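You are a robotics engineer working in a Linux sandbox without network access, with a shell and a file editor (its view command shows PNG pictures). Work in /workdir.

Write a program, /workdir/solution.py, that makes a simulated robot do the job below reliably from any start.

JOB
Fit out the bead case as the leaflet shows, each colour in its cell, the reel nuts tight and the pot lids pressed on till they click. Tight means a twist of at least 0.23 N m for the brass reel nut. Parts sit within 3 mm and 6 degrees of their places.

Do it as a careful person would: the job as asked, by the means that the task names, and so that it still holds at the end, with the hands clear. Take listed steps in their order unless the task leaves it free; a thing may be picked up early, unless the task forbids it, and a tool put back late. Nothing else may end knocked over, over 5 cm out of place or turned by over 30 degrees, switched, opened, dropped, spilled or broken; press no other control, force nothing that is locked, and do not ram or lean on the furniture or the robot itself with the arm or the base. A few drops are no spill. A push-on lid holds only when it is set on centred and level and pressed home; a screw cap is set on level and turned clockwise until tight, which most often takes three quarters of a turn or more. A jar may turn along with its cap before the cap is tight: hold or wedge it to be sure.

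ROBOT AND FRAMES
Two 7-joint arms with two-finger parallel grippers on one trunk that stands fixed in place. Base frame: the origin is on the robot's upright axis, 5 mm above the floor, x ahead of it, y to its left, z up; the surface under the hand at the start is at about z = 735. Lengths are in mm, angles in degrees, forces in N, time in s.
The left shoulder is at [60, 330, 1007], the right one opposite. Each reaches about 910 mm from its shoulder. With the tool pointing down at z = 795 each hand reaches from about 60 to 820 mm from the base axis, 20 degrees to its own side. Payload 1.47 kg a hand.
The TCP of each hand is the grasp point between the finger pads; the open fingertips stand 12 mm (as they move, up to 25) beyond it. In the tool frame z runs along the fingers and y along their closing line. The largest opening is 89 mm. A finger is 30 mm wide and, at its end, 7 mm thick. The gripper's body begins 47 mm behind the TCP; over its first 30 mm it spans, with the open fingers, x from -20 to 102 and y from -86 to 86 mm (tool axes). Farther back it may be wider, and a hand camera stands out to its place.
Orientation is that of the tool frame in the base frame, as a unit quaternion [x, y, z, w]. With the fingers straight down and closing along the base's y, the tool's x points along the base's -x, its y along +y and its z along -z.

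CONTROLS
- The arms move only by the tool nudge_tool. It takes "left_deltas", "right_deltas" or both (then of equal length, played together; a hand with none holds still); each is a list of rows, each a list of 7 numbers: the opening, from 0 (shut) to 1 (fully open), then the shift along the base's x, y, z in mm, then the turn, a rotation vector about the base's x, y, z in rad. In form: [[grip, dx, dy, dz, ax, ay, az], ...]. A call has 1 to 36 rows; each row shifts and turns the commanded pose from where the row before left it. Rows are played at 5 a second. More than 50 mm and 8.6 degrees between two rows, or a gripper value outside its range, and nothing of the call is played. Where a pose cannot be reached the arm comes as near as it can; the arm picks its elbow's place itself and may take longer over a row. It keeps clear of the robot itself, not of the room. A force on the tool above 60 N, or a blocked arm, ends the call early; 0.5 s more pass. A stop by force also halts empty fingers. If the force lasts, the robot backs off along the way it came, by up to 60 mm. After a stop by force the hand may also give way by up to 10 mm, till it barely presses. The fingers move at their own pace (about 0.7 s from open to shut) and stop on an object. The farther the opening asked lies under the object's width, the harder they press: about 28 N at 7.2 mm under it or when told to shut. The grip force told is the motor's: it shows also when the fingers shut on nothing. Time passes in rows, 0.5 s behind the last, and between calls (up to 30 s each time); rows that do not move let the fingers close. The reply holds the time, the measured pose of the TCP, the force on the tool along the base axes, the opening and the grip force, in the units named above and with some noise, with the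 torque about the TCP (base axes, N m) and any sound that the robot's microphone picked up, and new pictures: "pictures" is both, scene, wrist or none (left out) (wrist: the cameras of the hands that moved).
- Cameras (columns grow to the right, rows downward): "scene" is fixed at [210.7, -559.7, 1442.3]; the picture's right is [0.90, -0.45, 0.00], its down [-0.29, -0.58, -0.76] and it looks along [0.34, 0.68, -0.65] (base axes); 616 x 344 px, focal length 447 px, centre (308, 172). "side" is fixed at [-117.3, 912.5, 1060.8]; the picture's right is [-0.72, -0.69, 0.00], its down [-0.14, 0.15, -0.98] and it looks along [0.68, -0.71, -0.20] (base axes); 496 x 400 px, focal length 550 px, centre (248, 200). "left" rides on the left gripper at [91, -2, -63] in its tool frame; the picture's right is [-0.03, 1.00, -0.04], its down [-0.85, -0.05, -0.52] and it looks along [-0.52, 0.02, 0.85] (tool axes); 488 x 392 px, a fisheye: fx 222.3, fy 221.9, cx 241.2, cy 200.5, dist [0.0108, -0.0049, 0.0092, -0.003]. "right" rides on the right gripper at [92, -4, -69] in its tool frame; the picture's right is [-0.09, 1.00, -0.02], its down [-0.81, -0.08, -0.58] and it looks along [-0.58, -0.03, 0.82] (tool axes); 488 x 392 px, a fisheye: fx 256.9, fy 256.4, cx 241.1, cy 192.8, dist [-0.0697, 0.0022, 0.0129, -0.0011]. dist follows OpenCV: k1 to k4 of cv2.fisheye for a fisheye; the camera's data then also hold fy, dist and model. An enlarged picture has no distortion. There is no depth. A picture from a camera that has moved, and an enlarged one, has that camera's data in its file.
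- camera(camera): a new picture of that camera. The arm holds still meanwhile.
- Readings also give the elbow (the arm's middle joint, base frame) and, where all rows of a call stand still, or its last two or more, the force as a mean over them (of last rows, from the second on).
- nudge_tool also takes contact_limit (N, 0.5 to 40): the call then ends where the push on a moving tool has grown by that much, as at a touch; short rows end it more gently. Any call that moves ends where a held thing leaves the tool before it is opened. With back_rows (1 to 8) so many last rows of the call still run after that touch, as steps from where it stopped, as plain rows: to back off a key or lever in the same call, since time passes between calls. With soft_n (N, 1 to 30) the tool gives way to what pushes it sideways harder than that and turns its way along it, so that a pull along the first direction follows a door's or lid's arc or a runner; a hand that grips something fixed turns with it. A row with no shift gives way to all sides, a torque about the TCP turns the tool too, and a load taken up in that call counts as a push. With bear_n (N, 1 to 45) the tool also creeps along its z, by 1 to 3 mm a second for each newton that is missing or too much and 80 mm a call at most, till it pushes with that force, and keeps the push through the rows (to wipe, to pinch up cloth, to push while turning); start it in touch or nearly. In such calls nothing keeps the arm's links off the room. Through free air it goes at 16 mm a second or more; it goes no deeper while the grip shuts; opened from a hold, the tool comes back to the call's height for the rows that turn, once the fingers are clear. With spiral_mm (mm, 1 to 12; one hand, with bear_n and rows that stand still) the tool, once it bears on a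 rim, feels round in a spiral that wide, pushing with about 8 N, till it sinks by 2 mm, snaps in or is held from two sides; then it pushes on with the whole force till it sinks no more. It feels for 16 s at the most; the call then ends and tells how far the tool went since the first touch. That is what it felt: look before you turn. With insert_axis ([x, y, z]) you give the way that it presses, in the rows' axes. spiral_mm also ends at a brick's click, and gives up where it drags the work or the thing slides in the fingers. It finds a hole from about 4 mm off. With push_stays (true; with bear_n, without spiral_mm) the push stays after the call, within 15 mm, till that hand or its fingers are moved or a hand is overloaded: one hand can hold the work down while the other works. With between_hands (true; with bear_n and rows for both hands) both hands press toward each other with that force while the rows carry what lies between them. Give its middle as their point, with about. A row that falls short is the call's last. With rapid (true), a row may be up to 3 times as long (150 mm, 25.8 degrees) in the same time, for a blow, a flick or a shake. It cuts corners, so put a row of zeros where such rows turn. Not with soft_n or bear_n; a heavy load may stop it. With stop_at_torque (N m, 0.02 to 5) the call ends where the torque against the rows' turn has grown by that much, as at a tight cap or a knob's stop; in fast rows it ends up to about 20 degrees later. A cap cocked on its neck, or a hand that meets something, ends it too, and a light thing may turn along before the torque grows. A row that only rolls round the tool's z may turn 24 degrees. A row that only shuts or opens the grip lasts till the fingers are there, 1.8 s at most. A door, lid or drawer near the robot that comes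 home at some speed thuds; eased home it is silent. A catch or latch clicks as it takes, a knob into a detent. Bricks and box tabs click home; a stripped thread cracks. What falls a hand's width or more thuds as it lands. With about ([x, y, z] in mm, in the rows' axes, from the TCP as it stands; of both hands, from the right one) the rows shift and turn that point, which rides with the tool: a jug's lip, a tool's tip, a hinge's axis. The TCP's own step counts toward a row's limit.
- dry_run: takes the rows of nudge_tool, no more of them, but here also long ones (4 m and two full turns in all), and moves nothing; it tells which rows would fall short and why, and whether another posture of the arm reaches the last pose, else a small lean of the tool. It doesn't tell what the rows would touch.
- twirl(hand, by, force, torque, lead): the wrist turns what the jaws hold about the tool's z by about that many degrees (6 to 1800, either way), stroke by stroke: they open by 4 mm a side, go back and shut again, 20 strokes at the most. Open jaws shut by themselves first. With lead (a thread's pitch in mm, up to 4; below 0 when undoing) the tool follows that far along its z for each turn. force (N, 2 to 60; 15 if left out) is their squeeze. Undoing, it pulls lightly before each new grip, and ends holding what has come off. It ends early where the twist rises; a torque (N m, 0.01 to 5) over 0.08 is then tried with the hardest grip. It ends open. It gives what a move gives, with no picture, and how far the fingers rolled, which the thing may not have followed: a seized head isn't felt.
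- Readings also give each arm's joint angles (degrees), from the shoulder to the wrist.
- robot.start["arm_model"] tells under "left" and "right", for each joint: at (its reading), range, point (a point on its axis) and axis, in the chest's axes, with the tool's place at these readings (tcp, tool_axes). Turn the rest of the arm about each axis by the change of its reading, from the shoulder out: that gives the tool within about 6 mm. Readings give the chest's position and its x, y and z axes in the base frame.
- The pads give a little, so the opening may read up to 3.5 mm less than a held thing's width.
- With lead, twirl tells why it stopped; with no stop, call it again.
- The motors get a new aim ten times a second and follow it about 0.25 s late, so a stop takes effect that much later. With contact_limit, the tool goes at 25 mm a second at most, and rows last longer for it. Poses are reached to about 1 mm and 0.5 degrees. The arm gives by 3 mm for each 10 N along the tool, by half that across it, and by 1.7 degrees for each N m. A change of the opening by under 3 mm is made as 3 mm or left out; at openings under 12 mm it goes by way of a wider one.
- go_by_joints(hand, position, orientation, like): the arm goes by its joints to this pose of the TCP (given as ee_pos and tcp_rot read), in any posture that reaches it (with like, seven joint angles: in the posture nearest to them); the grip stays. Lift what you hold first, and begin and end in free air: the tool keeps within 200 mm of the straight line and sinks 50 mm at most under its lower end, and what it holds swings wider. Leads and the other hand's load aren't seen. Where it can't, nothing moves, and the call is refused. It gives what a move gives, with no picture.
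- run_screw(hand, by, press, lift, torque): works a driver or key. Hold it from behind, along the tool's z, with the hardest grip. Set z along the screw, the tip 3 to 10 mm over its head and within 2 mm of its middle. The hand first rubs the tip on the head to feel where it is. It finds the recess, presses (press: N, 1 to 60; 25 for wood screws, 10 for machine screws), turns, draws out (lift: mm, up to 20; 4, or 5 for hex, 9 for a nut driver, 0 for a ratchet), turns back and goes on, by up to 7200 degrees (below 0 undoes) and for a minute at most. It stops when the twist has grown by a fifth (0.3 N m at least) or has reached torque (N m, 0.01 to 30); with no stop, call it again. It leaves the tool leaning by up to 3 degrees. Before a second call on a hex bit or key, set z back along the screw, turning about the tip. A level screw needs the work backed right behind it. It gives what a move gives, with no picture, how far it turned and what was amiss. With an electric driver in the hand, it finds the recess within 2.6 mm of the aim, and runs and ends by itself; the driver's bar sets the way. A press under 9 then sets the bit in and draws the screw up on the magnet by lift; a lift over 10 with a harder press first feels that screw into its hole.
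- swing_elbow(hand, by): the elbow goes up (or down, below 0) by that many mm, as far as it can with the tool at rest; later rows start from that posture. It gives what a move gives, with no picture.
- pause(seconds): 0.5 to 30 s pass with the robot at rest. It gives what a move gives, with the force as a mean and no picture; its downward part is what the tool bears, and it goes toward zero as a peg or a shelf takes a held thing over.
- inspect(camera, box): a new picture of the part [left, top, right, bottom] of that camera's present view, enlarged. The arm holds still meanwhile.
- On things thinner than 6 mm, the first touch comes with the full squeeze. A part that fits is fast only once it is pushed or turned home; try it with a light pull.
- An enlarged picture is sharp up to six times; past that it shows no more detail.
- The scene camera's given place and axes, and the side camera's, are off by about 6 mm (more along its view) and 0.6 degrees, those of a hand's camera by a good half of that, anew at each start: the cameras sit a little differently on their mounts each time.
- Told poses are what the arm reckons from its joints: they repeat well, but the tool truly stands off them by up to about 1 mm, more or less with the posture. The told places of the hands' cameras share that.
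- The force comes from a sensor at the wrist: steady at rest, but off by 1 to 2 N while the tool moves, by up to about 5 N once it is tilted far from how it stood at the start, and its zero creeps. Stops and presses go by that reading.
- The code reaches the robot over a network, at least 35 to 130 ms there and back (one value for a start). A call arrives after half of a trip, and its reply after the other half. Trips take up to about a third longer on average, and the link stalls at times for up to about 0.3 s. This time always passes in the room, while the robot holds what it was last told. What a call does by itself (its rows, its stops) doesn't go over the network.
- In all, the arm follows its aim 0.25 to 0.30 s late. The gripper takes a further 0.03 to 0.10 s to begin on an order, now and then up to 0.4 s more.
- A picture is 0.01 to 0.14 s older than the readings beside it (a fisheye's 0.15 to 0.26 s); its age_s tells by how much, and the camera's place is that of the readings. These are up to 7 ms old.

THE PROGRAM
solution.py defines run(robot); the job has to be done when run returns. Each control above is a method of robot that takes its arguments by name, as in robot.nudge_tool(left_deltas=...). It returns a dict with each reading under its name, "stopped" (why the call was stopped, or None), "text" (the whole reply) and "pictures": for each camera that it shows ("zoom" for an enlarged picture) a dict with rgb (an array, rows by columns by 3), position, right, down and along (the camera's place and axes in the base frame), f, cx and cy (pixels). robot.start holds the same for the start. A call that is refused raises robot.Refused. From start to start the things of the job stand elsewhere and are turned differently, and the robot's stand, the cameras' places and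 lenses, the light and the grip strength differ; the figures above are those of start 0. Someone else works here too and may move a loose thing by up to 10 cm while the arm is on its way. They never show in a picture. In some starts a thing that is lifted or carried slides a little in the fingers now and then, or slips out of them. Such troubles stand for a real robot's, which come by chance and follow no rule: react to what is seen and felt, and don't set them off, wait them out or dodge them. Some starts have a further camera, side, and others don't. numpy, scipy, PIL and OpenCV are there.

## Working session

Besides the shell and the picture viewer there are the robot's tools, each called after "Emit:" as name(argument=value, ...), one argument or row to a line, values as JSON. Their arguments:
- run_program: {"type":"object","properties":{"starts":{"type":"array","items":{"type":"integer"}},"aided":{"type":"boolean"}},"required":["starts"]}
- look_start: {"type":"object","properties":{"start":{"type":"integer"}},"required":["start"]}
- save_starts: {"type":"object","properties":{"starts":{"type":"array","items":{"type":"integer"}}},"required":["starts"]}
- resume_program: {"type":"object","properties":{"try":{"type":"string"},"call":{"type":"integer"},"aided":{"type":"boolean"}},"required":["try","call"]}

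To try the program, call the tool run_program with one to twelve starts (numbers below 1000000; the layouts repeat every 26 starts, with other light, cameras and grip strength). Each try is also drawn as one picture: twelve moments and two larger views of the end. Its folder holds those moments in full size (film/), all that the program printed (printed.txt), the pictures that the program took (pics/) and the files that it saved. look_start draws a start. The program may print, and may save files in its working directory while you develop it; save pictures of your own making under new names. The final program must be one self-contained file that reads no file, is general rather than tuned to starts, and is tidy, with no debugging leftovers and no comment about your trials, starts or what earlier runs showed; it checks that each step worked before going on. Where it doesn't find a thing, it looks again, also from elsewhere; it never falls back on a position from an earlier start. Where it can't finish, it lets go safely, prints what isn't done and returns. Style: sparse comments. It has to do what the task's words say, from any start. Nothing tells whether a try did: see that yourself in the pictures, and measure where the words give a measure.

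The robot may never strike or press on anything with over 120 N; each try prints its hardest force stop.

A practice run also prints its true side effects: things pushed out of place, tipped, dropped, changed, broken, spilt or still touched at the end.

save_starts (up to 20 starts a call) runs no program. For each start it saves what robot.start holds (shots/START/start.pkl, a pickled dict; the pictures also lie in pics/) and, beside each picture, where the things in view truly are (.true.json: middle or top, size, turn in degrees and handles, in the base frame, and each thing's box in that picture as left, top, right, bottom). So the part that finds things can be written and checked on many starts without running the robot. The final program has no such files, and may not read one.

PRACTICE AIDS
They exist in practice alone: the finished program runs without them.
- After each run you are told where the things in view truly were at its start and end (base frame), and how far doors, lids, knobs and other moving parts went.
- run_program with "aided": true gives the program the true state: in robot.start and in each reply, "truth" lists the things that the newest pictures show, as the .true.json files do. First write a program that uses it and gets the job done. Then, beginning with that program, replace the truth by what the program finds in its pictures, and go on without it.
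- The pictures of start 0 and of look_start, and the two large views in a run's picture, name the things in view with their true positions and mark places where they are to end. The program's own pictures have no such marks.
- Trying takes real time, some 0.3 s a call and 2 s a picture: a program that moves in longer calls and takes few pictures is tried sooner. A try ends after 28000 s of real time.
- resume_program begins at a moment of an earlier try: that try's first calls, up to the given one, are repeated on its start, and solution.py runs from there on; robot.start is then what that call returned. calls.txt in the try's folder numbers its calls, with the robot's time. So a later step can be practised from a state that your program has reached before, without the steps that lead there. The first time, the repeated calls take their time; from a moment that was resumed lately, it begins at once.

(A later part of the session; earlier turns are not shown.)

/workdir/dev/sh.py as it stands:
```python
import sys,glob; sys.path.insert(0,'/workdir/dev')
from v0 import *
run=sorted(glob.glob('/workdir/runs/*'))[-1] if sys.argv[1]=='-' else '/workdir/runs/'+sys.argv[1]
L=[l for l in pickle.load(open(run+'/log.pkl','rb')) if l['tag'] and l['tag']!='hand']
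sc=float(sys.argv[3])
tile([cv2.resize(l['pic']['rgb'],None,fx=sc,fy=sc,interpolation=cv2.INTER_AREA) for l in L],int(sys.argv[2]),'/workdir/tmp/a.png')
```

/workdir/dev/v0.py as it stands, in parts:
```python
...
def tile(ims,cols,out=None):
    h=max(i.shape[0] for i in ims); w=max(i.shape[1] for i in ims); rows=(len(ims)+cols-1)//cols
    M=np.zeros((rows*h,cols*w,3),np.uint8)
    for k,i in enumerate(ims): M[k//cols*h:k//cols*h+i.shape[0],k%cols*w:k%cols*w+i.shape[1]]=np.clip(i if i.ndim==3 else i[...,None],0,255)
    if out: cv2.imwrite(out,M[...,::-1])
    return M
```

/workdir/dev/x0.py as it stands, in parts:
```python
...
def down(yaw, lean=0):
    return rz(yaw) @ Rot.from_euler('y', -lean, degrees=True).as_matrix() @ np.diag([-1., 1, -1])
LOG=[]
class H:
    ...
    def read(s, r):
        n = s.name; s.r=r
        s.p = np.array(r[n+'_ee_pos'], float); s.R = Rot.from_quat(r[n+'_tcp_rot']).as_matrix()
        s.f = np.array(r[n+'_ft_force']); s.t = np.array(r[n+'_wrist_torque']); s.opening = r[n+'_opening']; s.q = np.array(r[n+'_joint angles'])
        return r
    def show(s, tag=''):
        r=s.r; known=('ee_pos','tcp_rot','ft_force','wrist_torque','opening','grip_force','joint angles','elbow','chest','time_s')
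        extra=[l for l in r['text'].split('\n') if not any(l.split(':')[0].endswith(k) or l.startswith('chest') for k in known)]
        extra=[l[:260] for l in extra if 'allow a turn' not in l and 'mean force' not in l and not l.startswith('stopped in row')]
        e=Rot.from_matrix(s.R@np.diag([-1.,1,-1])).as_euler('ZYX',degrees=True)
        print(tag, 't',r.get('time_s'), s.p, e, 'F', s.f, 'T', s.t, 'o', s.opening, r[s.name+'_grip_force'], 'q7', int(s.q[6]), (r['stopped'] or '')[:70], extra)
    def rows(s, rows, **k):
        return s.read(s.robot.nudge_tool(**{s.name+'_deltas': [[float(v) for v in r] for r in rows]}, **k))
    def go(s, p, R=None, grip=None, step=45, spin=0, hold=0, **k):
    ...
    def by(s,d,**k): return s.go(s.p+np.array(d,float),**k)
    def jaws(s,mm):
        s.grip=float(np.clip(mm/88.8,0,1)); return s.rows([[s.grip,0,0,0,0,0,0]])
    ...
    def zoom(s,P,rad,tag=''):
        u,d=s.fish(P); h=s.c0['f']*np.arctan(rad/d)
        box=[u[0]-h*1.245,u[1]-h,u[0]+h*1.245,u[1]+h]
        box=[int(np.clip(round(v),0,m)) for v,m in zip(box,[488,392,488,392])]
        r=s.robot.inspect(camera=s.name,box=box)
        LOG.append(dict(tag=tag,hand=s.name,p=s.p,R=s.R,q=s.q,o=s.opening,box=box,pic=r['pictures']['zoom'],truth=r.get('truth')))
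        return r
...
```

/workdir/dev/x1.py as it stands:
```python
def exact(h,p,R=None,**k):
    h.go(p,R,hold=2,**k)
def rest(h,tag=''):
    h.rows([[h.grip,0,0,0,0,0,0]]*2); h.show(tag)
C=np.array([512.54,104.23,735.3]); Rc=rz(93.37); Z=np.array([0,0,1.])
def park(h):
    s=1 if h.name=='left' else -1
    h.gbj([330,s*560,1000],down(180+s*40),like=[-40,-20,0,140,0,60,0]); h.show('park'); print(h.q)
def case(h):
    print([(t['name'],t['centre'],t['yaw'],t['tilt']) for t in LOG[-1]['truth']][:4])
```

```bash
cd /workdir && cut -c1-200 runs/015_start26/printed.txt | sed -e "s/, ('teal.*//" | head -50; python dev/sh.py - 4 0.5
```

```text
time_s: 281.3
left_ee_pos: [329.9, 560.0, 1000.2]
left_tcp_rot: [0.939, 0.343, 0.001, -0.001]
left_ft_force: [0.1, -0.1, 0.2]
left_mean force: [0.16, -0.12, 0.07]
left_wrist_torque: [0.01, 0.02, 0.01]
left_opening: 13.9
left_grip_force: 0.0
left_joint angles: [-39.7, -23.6, -0.6, 134.5, -0.4, 69.0, 0.0]
left_elbow: [6.1, 286.0, 1297.1]
right_ee_pos: [536.1, 192.5, 803.1]
right_tcp_rot: [0.82, -0.572, -0.005, -0.005]
right_ft_force: [-0.7, -0.6, 1.0]
right_mean force: [0.1, 0.06, 0.56]
right_wrist_torque: [-0.06, -0.05, 0.14]
right_opening: 22.0
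right_grip_force: 27.9
right_joint angles: [52.0, 61.4, -9.8, 50.3, 10.0, 68.4, 113.5]
right_elbow: [241.1, -112.9, 1102.0]
chest position: [0.1, -0.1, 1007.0]
chest axes: [[1.0, 0.0, 0.0], [0.0, 1.0, 0.0], [0.0, 0.0, 1.0]]
turn t 282.2 [536.  192.9 803.1] [104.13  -0.8   -0.1 ] F [0.2 0.5 0.1] T [-0.02 -0.02  0.16] o 22.3 28.1 q7 119  []
[0.07 0.13 0.09 0.08 0.01] 0.07600000000000001
[('oak bead case', [513.0, 106.0, 762.0], 93.0), ('pink cord reel', [536.0, 192.0, 759.0], 19.0)
turn t 287.2 [536.3 192.  803.1] [97.87 -0.47 -0.2 ] F [-0.4  0.2  0.2] T [-0.03 -0.04  0.09] o 22.3 27.5 q7 125  []
[ 0.    0.05  0.   -0.02 -0.01] 0.004000000000000001
[('oak bead case', [513.0, 106.0, 762.0], 93.0), ('pink cord reel', [536.0, 192.0, 759.0], 18.0)
turn t 292.1 [536.1 192.8 803.1] [91.95 -0.48 -0.33] F [ 0.3 -0.1  0. ] T [ 0.01 -0.03  0.04] o 22.0 27.9 q7 131  []
[ 0.02  0.   -0.02 -0.04 -0.05] -0.018
[('oak bead case', [513.0, 105.0, 762.0], 93.0), ('pink cord reel', [536.0, 192.0, 759.0], 19.0)
turn t 297.0 [536.1 192.5 803.1] [86.03 -0.49 -0.15] F [-0.1  0.1  0. ] T [-0.03 -0.01  0.13] o 21.7 27.6 q7 136  []
[0.05 0.08 0.03 0.03 0.01] 0.04
[('oak bead case', [513.0, 105.0, 762.0], 93.0), ('pink cord reel', [536.0, 192.0, 759.0], 19.0)
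turn t 301.9 [536.1 192.7 803.1] [80.35 -0.51 -0.28] F [0.3 0.  0.2] T [ 0.01 -0.03  0.23] o 22.0 28.1 q7 142  []
[0.14 0.16 0.1  0.09 0.07] 0.11200000000000002
[('oak bead case', [513.0, 105.0, 762.0], 93.0), ('pink cord reel', [536.0, 192.0, 759.0], 19.0)
turn t 306.8 [536.2 192.5 803. ] [74.31 -0.6  -0.16] F [-0.1  0.   0.2] T [0.   0.02 0.14] o 22.3 28.2 q7 147  []
[0.1  0.05 0.02 0.03 0.09] 0.05800000000000001
[('oak bead case', [513.0, 105.0, 762.0], 93.0), ('pink cord reel', [536.0, 192.0, 759.0], 19.0)
turn t 311.7 [536.3 192.7 803. ] [67.98 -0.76 -0.1 ] F [0.5 0.  0.2] T [-0.02 -0.05  0.08] o 22.3 28.1 q7 153  []
[ 0.08 -0.01  0.05 -0.03  0.02] 0.022000000000000002
[('oak bead case', [513.0, 105.0, 762.0], 93.0), ('pink cord reel', [536.0, 192.0, 759.0], 19.0)
turn t 316.7 [536.2 192.6 803. ] [61.85 -0.71 -0.16] F [ 0.  -0.3  0.1] T [0.04 0.04 0.02] o 22.0 27.7 q7 159  []
[-0.02 -0.07 -0.01 -0.1  -0.07] -0.054000000000000006
[('oak bead case', [513.0, 105.0, 762.0], 93.0), ('pink cord reel', [536.0, 192.0, 759.0], 19.0)
turn t 321.7 [536.2 192.7 803. ] [56.21 -0.67  0.03] F [-0.1 -0.2  0.2] T [-0.02 -0.05  0.11] o 21.7 28.3 q7 164  []
[0.08 0.08 0.07 0.08 0.03] 0.06799999999999999
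[('oak bead case', [513.0, 105.0, 762.0], 93.0), ('pink cord reel', [536.0, 192.0, 759.0], 19.0)
turn t 326.6 [536.4 192.5 802.9] [50.16 -0.57 -0.4 ] F [ 0.  -0.4  0.3] T [-0.02 -0.03  0.22] o 22.0 27.8 q7 170  []
[0.21 0.16 0.18 0.06 0.16] 0.15400000000000003
```

View /workdir/tmp/a.png

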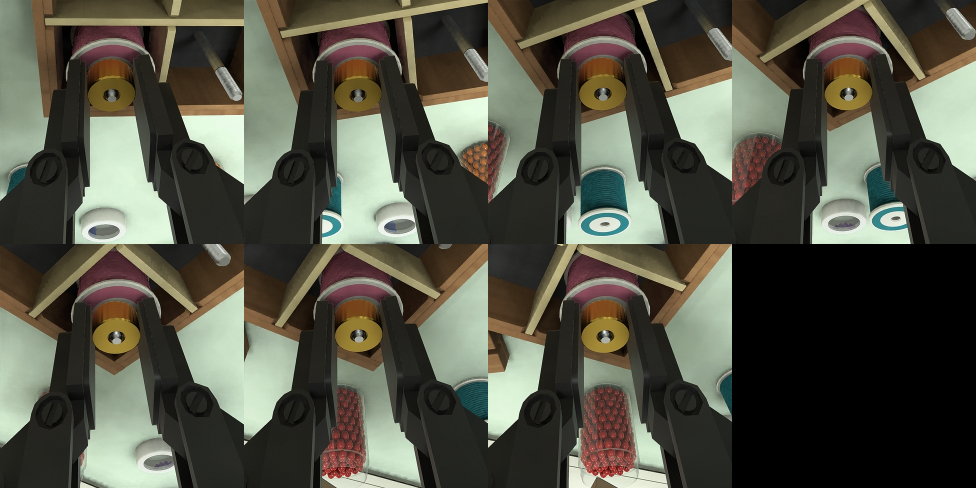

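```bash
cd /workdir && cat > dev/e13.py <<'E'
def st(R,T,tag=''):
    R.zoom(T,25,tag); print([(t['name'],t['centre'],t['yaw']) for t in LOG[-1]['truth'] if 'case' in t['name'] or 'pink' in t['name'] or 'nut' in t['name']])
def main(robot):
    R=H(robot,'right')
    T=np.array([536.9,190.4,789.2])
    g=34/88.8
    a=np.radians(23.5)
    R.jaws(34)
    R.rows([[g,0,0,0,0,0,a]]*11+[[g,0,0,0,0,0,0]]); R.show('back'); st(R,T,'a')
    R.jaws(0)
    for lim in [.1,.15,.2,.25,.3,.35,.4]:
        if R.q[6]>110:
            R.jaws(34); st(R,T,'a')
            R.rows([[g,0,0,0,0,0,a]]*11+[[g,0,0,0,0,0,0]]); R.show('back'); R.jaws(0)
        print('LIM',lim)
        r=R.rows([[0,0,0,0,0,0,-np.radians(3)]]*20,stop_at_torque=lim); R.show('turn'); print(r['stopped'])
        st(R,T,'n')
E
cat dev/x0.py dev/x1.py dev/e13.py > solution.py
```

```text
(no output)
```

Emit:
resume_program(
  try="014_start26",
  call=136,
  aided=true,
)

```text
start 26: the program ran to its end; ended at 305 s after 19 calls; force stops 0; side effects: case nut1 is still touched; picture: runs/016_start26/film.png
truly, at the start (base frame, mm): oak bead case middle [513.0, 104.0, 762.0], turned 93.0 degrees; long divider middle [662.0, 92.0, 755.0], turned -56.0 degrees; short divider middle [644.0, -83.0, 755.0], turned -160.0 degrees; short divider middle [658.0, -121.0, 755.0], turned -160.0 degrees; short divider middle [672.0, -160.0, 755.0], turned -160.0 degrees; orange bead pot middle [438.0, 343.0, 762.0], turned -26.0 degrees; green bead pot middle [520.0, -80.0, 762.0], turned 6.0 degrees; yellow bead pot middle [409.0, 526.0, 762.0], turned 175.0 degrees; blue bead pot middle [537.0, 514.0, 762.0], turned -178.0 degrees; purple bead pot middle [706.0, 487.0, 762.0], turned -169.0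 degrees; red bead pot middle [655.0, 261.0, 762.0], turned -27.0 degrees; pink cord reel middle [438.0, -78.0, 752.0], turned 13.0 degrees; teal cord reel middle [585.0, 356.0, 752.0], turned -131.0 degrees; white pot lid middle [652.0, 389.0, 741.0], turned 96.0 degrees; white pot lid middle [338.0, 338.0, 741.0], turned -37.0 degrees; white pot lid middle [516.0, 432.0, 741.0], turned 85.0 degrees
truly, at the end (base frame, mm): oak bead case middle [513.0, 106.0, 762.0], turned 93.0 degrees; long divider middle [513.0, 106.0, 757.0], turned -87.0 degrees; short divider middle [510.0, 162.0, 757.0], turned -177.0 degrees; short divider middle [514.0, 106.0, 772.0], turned -177.0 degrees; short divider middle [516.0, 49.0, 774.0], turned -177.0 degrees; orange bead pot middle [438.0, 343.0, 762.0], turned -26.0 degrees; green bead pot middle [520.0, -80.0, 762.0], turned 6.0 degrees; yellow bead pot middle [409.0, 526.0, 762.0], turned 175.0 degrees; blue bead pot middle [537.0, 514.0, 762.0], turned -178.0 degrees; purple bead pot middle [706.0, 487.0, 762.0], turned -169.0 degrees; red bead pot middle [655.0, 261.0, 762.0], turned -27.0 degrees; pink cord reel middle [536.0, 192.0, 759.0], turned 18.0 degrees; teal cord reel middle [585.0, 356.0, 752.0], turned -131.0 degrees; white pot lid middle [652.0, 389.0, 741.0], turned 96.0 degrees; white pot lid middle [338.0, 338.0, 741.0], turned -37.0 degrees; white pot lid middle [516.0, 432.0, 741.0], turned 85.0 degrees
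803.8] [ 8.26 -0.68 -0.16] F [-0.1  0.2  0. ] T [-0.03 -0.01  0.  ] o 34.1 0.0 q7 -130  []
[('oak bead case', [513.0, 106.0, 762.0], 93.0), ('pink cord reel', [536.0, 193.0, 759.0], 19.0)]
LIM 0.1
turn t 286.9 [536.3 192.3 802.8] [-3.21 -0.58 -0.21] F [-0.4 -0.2  0.3] T [-0.03 -0.04 -0.14] o 21.7 27.7 q7 -119 stopped in row 6 (right hand): the torque grew by the amount asked; th []
stopped in row 6 (right hand): the torque grew by the amount asked; the commanded pose is now the measured one
[('oak bead case', [513.0, 106.0, 762.0], 94.0), ('pink cord reel', [536.0, 193.0, 759.0], 19.0)]
LIM 0.15
turn t 287.9 [536.5 192.3 802.8] [-4.93 -0.58 -0.09] F [0.  0.3 0.4] T [-0.05 -0.03 -0.1 ] o 21.7 27.4 q7 -118 stopped in row 3 (right hand): the torque grew by the amount asked; th []
stopped in row 3 (right hand): the torque grew by the amount asked; the commanded pose is now the measured one
[('oak bead case', [513.0, 106.0, 762.0], 94.0), ('pink cord reel', [536.0, 193.0, 759.0], 19.0)]
LIM 0.2
turn t 288.9 [536.5 192.3 802.7] [-6.54 -0.58 -0.08] F [0.3 0.4 0.1] T [-0.02  0.   -0.06] o 22.0 28.1 q7 -116 stopped in row 3 (right hand): the torque grew by the amount asked; th []
stopped in row 3 (right hand): the torque grew by the amount asked; the commanded pose is now the measured one
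[('oak bead case', [513.0, 106.0, 762.0], 94.0), ('pink cord reel', [536.0, 193.0, 759.0], 19.0)]
LIM 0.25
turn t 289.9 [536.5 192.2 802.7] [-8.15 -0.69 -0.07] F [-0.1  0.   0. ] T [ 0.03 -0.03 -0.03] o 22.0 27.7 q7 -115 stopped in row 3 (right hand): the torque grew by the amount asked; th []
stopped in row 3 (right hand): the torque grew by the amount asked; the commanded pose is now the measured one
[('oak bead case', [513.0, 106.0, 762.0], 94.0), ('pink cord reel', [536.0, 193.0, 759.0], 19.0)]
LIM 0.3
turn t 295.8 [536.4 192.4 802.5] [-67.41  -0.38  -0.16] F [-0.3  0.4  0.1] T [ 0.   -0.05  0.21] o 22.0 27.7 q7 -58  []
None
[('oak bead case', [513.0, 106.0, 762.0], 93.0), ('pink cord reel', [536.0, 193.0, 759.0], 18.0)]
LIM 0.35
turn t 300.4 [536.7 192.  802.3] [-127.28   -0.41   -0.2 ] F [-0.1  0.3  0.2] T [-0.03 -0.02  0.19] o 22.0 28.0 q7 -2  []
None
[('oak bead case', [513.0, 106.0, 762.0], 93.0), ('pink cord reel', [536.0, 193.0, 759.0], 18.0)]
LIM 0.4
turn t 305.0 [536.5 191.9 802.3] [172.43  -0.47  -0.2 ] F [-0.4 -0.1  0.2] T [-0.01  0.    0.19] o 22.0 28.0 q7 54  []
None
[('oak bead case', [513.0, 106.0, 762.0], 93.0), ('pink cord reel', [536.0, 193.0, 759.0], 18.0)]
```

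```bash
cd /workdir && cat > tmp/z.py <<'E'
import sys; sys.path.insert(0,'dev')
from v0 import *
L=[l for l in pickle.load(open('runs/016_start26/log.pkl','rb')) if l['tag']]
tile([L[i]['pic']['rgb'][60:400,80:420] for i in [0,1,4,5,6,7]],3,'tmp/a.png')
E
python tmp/z.py
```

```text
(no output)
```

View /workdir/tmp/a.png

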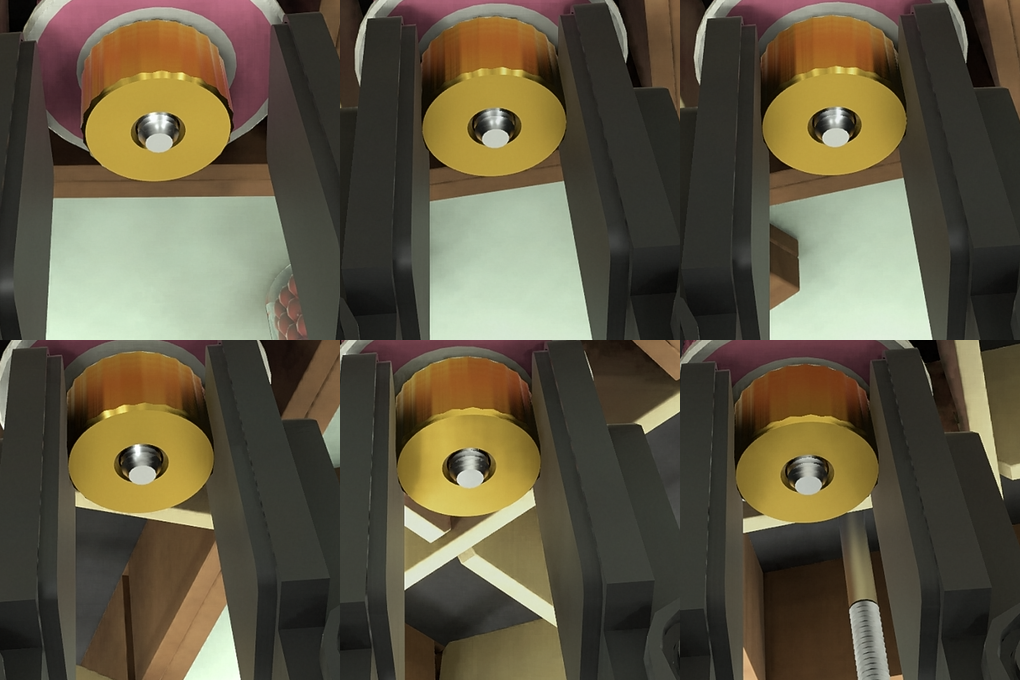

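```bash
cd /workdir && cat > dev/e14.py <<'E'
def st(R,T,tag=''):
    R.zoom(T,25,tag); print([(t['name'],t['centre'],t['yaw']) for t in LOG[-1]['truth'] if 'case' in t['name'] or 'pink' in t['name'] or 'nut' in t['name']])
def main(robot):
    R=H(robot,'right')
    T=np.array([536.9,190.4,789.2])
    g=34/88.8
    a=np.radians(23.5)
    R.jaws(34)
    R.rows([[g,0,0,0,0,0,a]]*9+[[g,0,0,0,0,0,0]]); R.show('back'); st(R,T,'a')
    R.jaws(0); R.show('shut')
    for i in range(24):
        R.rows([[0,0,0,0,0,0,-np.radians(1.5)]]); R.show('step')
    R.jaws(34)
    r=R.read(robot.twirl(hand='right',by=90,force=60,torque=0.35,lead=1.0)); print(r['text'][-900:]); st(R,T,'a')
    r=R.read(robot.twirl(hand='right',by=90,force=60,torque=0.25,lead=1.0)); print(r['text'][-500:]); st(R,T,'a')
    r=R.read(robot.twirl(hand='right',by=90,force=60,torque=0.2,lead=1.0)); print(r['text'][-500:]); st(R,T,'a')
E
cat dev/x0.py dev/x1.py dev/e14.py > solution.py
```

```text
(no output)
```

Emit:
resume_program(
  try="014_start26",
  call=136,
  aided=true,
)

```text
start 26: the program ran to its end; ended at 341 s after 36 calls; force stops 0; side effects: none; picture: runs/017_start26/film.png
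truly, at the start (base frame, mm): oak bead case middle [513.0, 104.0, 762.0], turned 93.0 degrees; long divider middle [662.0, 92.0, 755.0], turned -56.0 degrees; short divider middle [644.0, -83.0, 755.0], turned -160.0 degrees; short divider middle [658.0, -121.0, 755.0], turned -160.0 degrees; short divider middle [672.0, -160.0, 755.0], turned -160.0 degrees; orange bead pot middle [438.0, 343.0, 762.0], turned -26.0 degrees; green bead pot middle [520.0, -80.0, 762.0], turned 6.0 degrees; yellow bead pot middle [409.0, 526.0, 762.0], turned 175.0 degrees; blue bead pot middle [537.0, 514.0, 762.0], turned -178.0 degrees; purple bead pot middle [706.0, 487.0, 762.0], turned -169.0 degrees; red bead pot middle [655.0, 261.0, 762.0], turned -27.0 degrees; pink cord reel middle [438.0, -78.0, 752.0], turned 13.0 degrees; teal cord reel middle [585.0, 356.0, 752.0], turned -131.0 degrees; white pot lid middle [652.0, 389.0, 741.0], turned 96.0 degrees; white pot lid middle [338.0, 338.0, 741.0], turned -37.0 degrees; white pot lid middle [516.0, 432.0, 741.0], turned 85.0 degrees
truly, at the end (base frame, mm): oak bead case middle [448.0, 180.0, 762.0], turned 26.0 degrees; long divider middle [449.0, 179.0, 757.0], turned -154.0 degrees; short divider middle [499.0, 204.0, 757.0], turned 116.0 degrees; short divider middle [449.0, 179.0, 772.0], turned 116.0 degrees; short divider middle [398.0, 154.0, 772.0], turned 116.0 degrees; orange bead pot middle [438.0, 343.0, 762.0], turned -26.0 degrees; green bead pot middle [520.0, -80.0, 762.0], turned 6.0 degrees; yellow bead pot middle [409.0, 526.0, 762.0], turned 175.0 degrees; blue bead pot middle [537.0, 514.0, 762.0], turned -178.0 degrees; purple bead pot middle [706.0, 487.0, 762.0], turned -169.0 degrees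; red bead pot middle [655.0, 261.0, 762.0], turned -27.0 degrees; pink cord reel middle [537.0, 192.0, 759.0], turned -49.0 degrees; teal cord reel middle [585.0, 356.0, 752.0], turned -131.0 degrees; white pot lid middle [652.0, 389.0, 741.0], turned 96.0 degrees; white pot lid middle [338.0, 338.0, 741.0], turned -37.0 degrees; white pot lid middle [516.0, 432.0, 741.0], turned 85.0 degrees
] T [ 0.   -0.07  0.24] o 22.0 27.6 q7 -56  []
step t 301.7 [536.3 192.2 803.2] [-71.03  -0.45  -0.24] F [-0.5 -0.2  0.3] T [0.   0.03 0.19] o 22.0 27.9 q7 -55  []
step t 302.4 [536.4 192.1 803.2] [-72.5   -0.55  -0.17] F [-0.8 -0.7  0.3] T [ 0.01 -0.03  0.21] o 22.3 28.0 q7 -53  []
step t 303.2 [536.4 192.  803.2] [-74.47  -0.46  -0.23] F [-0.7 -0.8  0.4] T [ 0.   -0.02  0.19] o 22.3 27.6 q7 -52  []
time_s: 312.9
left_ee_pos: [330.1, 560.0, 1000.0]
left_tcp_rot: [0.939, 0.343, 0.0, -0.001]
left_ft_force: [0.3, -0.2, 0.1]
left_mean force: [0.16, -0.09, 0.0]
left_wrist_torque: [0.02, 0.05, 0.01]
left_opening: 13.9
left_grip_force: 0.0
left_joint angles: [-39.7, -23.6, -0.6, 134.5, -0.4, 69.0, 0.0]
left_elbow: [6.0, 286.0, 1297.1]
right_ee_pos: [536.7, 192.0, 802.8]
right_tcp_rot: [0.991, 0.132, -0.001, 0.007]
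right_ft_force: [-0.2, 0.0, 0.0]
right_mean force: [-0.07, -0.12, 0.0]
right_wrist_torque: [0.0, -0.01, 0.0]
right_opening: 34.1
right_grip_force: 0.1
right_joint angles: [46.6, 63.1, 2.8, 46.6, -3.2, 71.0, 33.7]
right_elbow: [254.0, -121.1, 1092.9]
chest position: [0.1, -0.1, 1007.0]
chest axes: [[1.0, 0.0, 0.0], [0.0, 1.0, 0.0], [0.0, 0.0, 1.0]]
fingers rolled: 90.0
strokes: 2
[('oak bead case', [508.0, 107.0, 762.0], 90.0), ('pink cord reel', [536.0, 192.0, 759.0], 15.0)]
eft_elbow: [6.0, 286.0, 1297.1]
right_ee_pos: [537.1, 192.4, 802.5]
right_tcp_rot: [0.795, -0.606, 0.005, 0.007]
right_ft_force: [-0.2, -0.1, -0.1]
right_mean force: [-0.3, -0.21, -0.02]
right_wrist_torque: [0.02, -0.03, 0.0]
right_opening: 33.2
right_grip_force: 0.0
right_joint angles: [52.3, 64.0, -10.8, 45.5, 9.6, 71.8, 118.9]
right_elbow: [243.0, -110.1, 1089.1]
chest position: [0.1, -0.1, 1007.0]
chest axes: [[1.0, 0.0, 0.0], [0.0, 1.0, 0.0], [0.0, 0.0, 1.0]]
fingers rolled: 90.0
strokes: 2
[('oak bead case', [450.0, 172.0, 762.0], 31.0), ('pink cord reel', [537.0, 192.0, 759.0], -44.0)]
5]
right_tcp_rot: [-0.626, 0.78, -0.002, -0.004]
right_ft_force: [-0.1, -0.1, -0.1]
right_mean force: [-0.15, 0.02, -0.03]
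right_wrist_torque: [0.02, -0.01, -0.01]
right_opening: 34.1
right_grip_force: 0.0
right_joint angles: [53.9, 63.8, -14.6, 46.6, 13.6, 71.4, 145.3]
right_elbow: [238.9, -106.9, 1091.1]
chest position: [0.1, -0.1, 1007.0]
chest axes: [[1.0, 0.0, 0.0], [0.0, 1.0, 0.0], [0.0, 0.0, 1.0]]
fingers rolled: 21.0
strokes: 2
stopped: the twist at the wrist rose to the torque asked for
[('oak bead case', [448.0, 180.0, 762.0], 26.0), ('pink cord reel', [537.0, 192.0, 759.0], -49.0)]
```

```bash
cd /workdir && cut -c1-300 runs/017_start26/printed.txt | grep -v -e chest -e elbow -e joint
```

```text
back t 283.3 [536.7 192.1 803.2] [-38.43  -0.73  -0.35] F [-0.2  0.1  0.1] T [-0.03 -0.04 -0.01] o 34.1 0.0 q7 -86  []
[('oak bead case', [513.0, 106.0, 762.0], 93.0), ('pink cord reel', [536.0, 193.0, 759.0], 19.0)]
shut t 284.5 [536.6 192.3 803.3] [-38.43  -0.73  -0.35] F [0.  0.1 0.2] T [ 0.02 -0.03  0.04] o 22.0 27.5 q7 -86  []
step t 285.3 [536.5 192.3 803.3] [-39.62  -0.73  -0.34] F [-0.1  0.   0.2] T [-0.03  0.    0.24] o 22.0 28.1 q7 -85  []
step t 286.1 [536.4 192.4 803.3] [-41.36  -0.74  -0.33] F [0.1 0.3 0.2] T [-0.06  0.03  0.18] o 22.0 28.1 q7 -83  []
step t 286.9 [536.4 192.4 803.3] [-42.56  -0.59  -0.26] F [-0.2 -0.1  0.1] T [ 0.02 -0.03  0.18] o 22.3 27.9 q7 -82  []
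step t 287.6 [536.4 192.4 803.3] [-44.15  -0.6   -0.25] F [-0.4 -0.1  0.2] T [-0.01 -0.03  0.19] o 22.3 27.8 q7 -80  []
step t 288.4 [536.5 192.3 803.3] [-45.9   -0.6   -0.24] F [-0.2 -0.1  0. ] T [-0.03  0.01  0.16] o 22.3 27.9 q7 -79  []
step t 289.2 [536.5 192.3 803.3] [-47.18  -0.65  -0.34] F [-0.1  0.1  0.2] T [-0.03 -0.02  0.16] o 22.3 28.3 q7 -77  []
step t 289.9 [536.6 192.2 803.3] [-48.92  -0.65  -0.33] F [0.2 0.1 0. ] T [ 0.07 -0.05  0.12] o 22.3 28.3 q7 -76  []
step t 290.7 [536.6 192.2 803.3] [-50.31  -0.66  -0.32] F [-0.5 -0.4  0.5] T [-0.06  0.01  0.12] o 22.3 27.4 q7 -75  []
step t 291.6 [536.5 192.2 803.3] [-51.95  -0.56  -0.36] F [0.  0.2 0.2] T [ 0.   -0.06  0.1 ] o 22.3 27.8 q7 -73  []
step t 292.4 [536.5 192.3 803.3] [-53.33  -0.67  -0.31] F [-0.5 -0.6  0.3] T [ 0.03 -0.04  0.09] o 22.3 27.7 q7 -72  []
step t 293.2 [536.4 192.4 803.3] [-54.92  -0.62  -0.2 ] F [-0.3 -0.2  0. ] T [-0.04  0.    0.08] o 22.3 27.5 q7 -70  []
step t 293.9 [536.4 192.4 803.2] [-56.46  -0.62  -0.19] F [-0.1 -0.1  0.1] T [ 0.01 -0.03  0.06] o 22.0 27.6 q7 -69  []
step t 294.7 [536.4 192.4 803.2] [-58.    -0.62  -0.18] F [-0.7 -0.7  0.6] T [-0.03  0.    0.03] o 22.0 28.1 q7 -67  []
step t 295.5 [536.5 192.3 803.2] [-59.59  -0.63  -0.17] F [-0.2  0.   0.1] T [ 0.05 -0.06 -0.04] o 22.0 27.8 q7 -66  []
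step t 296.3 [536.5 192.3 803.2] [-61.08  -0.63  -0.16] F [-0.5 -0.1  0.1] T [-0.06 -0.03  0.03] o 22.0 27.7 q7 -64  []
step t 297.0 [536.5 192.3 803.2] [-62.67  -0.53  -0.21] F [-0.4 -0.3  0.1] T [ 0.   -0.03  0.08] o 21.7 27.9 q7 -63  []
step t 297.8 [536.4 192.4 803.2] [-63.75  -0.53  -0.21] F [0.  0.1 0.2] T [-0.04 -0.02  0.13] o 21.7 27.8 q7 -62  []
step t 298.6 [536.3 192.5 803.2] [-65.25  -0.63  -0.14] F [-0.1 -0.1  0.2] T [-0.01 -0.02  0.18] o 21.7 28.0 q7 -60  []
step t 299.4 [536.3 192.3 803.2] [-66.49  -0.48  -0.1 ] F [-0.2  0.   0.2] T [ 0.   -0.06  0.2 ] o 22.0 27.2 q7 -59  []
step t 300.1 [536.3 192.3 803.2] [-68.08  -0.48  -0.09] F [-0.1  0.   0.1] T [ 0.03 -0.08  0.23] o 22.0 27.5 q7 -58  []
step t 300.9 [536.3 192.2 803.2] [-69.64  -0.54  -0.18] F [-0.7 -0.4  0.4] T [ 0.   -0.07  0.24] o 22.0 27.6 q7 -56  []
step t 301.7 [536.3 192.2 803.2] [-71.03  -0.45  -0.24] F [-0.5 -0.2  0.3] T [0.   0.03 0.19] o 22.0 27.9 q7 -55  []
step t 302.4 [536.4 192.1 803.2] [-72.5   -0.55  -0.17] F [-0.8 -0.7  0.3] T [ 0.01 -0.03  0.21] o 22.3 28.0 q7 -53  []
step t 303.2 [536.4 192.  803.2] [-74.47  -0.46  -0.23] F [-0.7 -0.8  0.4] T [ 0.   -0.02  0.19] o 22.3 27.6 q7 -52  []
time_s: 312.9
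left_ee_pos: [330.1, 560.0, 1000.0]
left_tcp_rot: [0.939, 0.343, 0.0, -0.001]
left_ft_force: [0.3, -0.2, 0.1]
left_mean force: [0.16, -0.09, 0.0]
left_wrist_torque: [0.02, 0.05, 0.01]
left_opening: 13.9
left_grip_force: 0.0
right_ee_pos: [536.7, 192.0, 802.8]
right_tcp_rot: [0.991, 0.132, -0.001, 0.007]
right_ft_force: [-0.2, 0.0, 0.0]
right_mean force: [-0.07, -0.12, 0.0]
right_wrist_torque: [0.0, -0.01, 0.0]
right_opening: 34.1
right_grip_force: 0.1
fingers rolled: 90.0
strokes: 2
[('oak bead case', [508.0, 107.0, 762.0], 90.0), ('pink cord reel', [536.0, 192.0, 759.0], 15.0)]
right_ee_pos: [537.1, 192.4, 802.5]
right_tcp_rot: [0.795, -0.606, 0.005, 0.007]
right_ft_force: [-0.2, -0.1, -0.1]
right_mean force: [-0.3, -0.21, -0.02]
right_wrist_torque: [0.02, -0.03, 0.0]
right_opening: 33.2
right_grip_force: 0.0
fingers rolled: 90.0
strokes: 2
[('oak bead case', [450.0, 172.0, 762.0], 31.0), ('pink cord reel', [537.0, 192.0, 759.0], -44.0)]
5]
right_tcp_rot: [-0.626, 0.78, -0.002, -0.004]
right_ft_force: [-0.1, -0.1, -0.1]
right_mean force: [-0.15, 0.02, -0.03]
right_wrist_torque: [0.02, -0.01, -0.01]
right_opening: 34.1
right_grip_force: 0.0
fingers rolled: 21.0
strokes: 2
stopped: the twist at the wrist rose to the torque asked for
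[('oak bead case', [448.0, 180.0, 762.0], 26.0), ('pink cord reel', [537.0, 192.0, 759.0], -49.0)]
```

```bash
cd /workdir && cat > dev/e15.py <<'E'
def main(robot):
    R=H(robot,'right')
    t=[t for t in robot.start['truth'] if ('reel' in t['name'] or 'pot' == t['name'][-3:]) and t['centre'][1]<0]
    t.sort(key=lambda t:'pot' in t['name'])
    for t in t[:2]:
        P=np.array(t['centre']); top=t['foot_top_z'][1]
        R.go([P[0],P[1],top+80],down(0),grip=.8,hold=1)
        r=R.zoom(P,60); t=[u for u in r['truth'] if u['name']==t['name']][0]; P=np.array(t['centre']); print(t['name'],P)
        R.go([P[0],P[1],top+80],down(0),grip=.8,hold=1)
        R.go([P[0],P[1],top+18],down(0),step=10,hold=2); R.jaws(0); R.show('shut')
        u=P[:2]-[60,-330]; u/=np.linalg.norm(u)
        out=[]
        for i in range(14):
            k=np.clip(R.f[:2]*.3,-1,1)-(u*1.0 if i<3 else 0)
            R.rows([[0,*k,-3,0,0,0]]); out.append((round(float(top+24-R.p[2]),1),float(R.f[2]),round(float(np.hypot(*R.f[:2])),1)))
            if R.f[2]>45 or R.p[2]<top-5: break
        print(out)
        R.go(R.p+[0,0,out[-1][1]*.65]); R.jaws(70); R.by([0,0,90])
E
cat dev/x0.py dev/x1.py dev/e15.py > solution.py
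```

```text
(no output)
```

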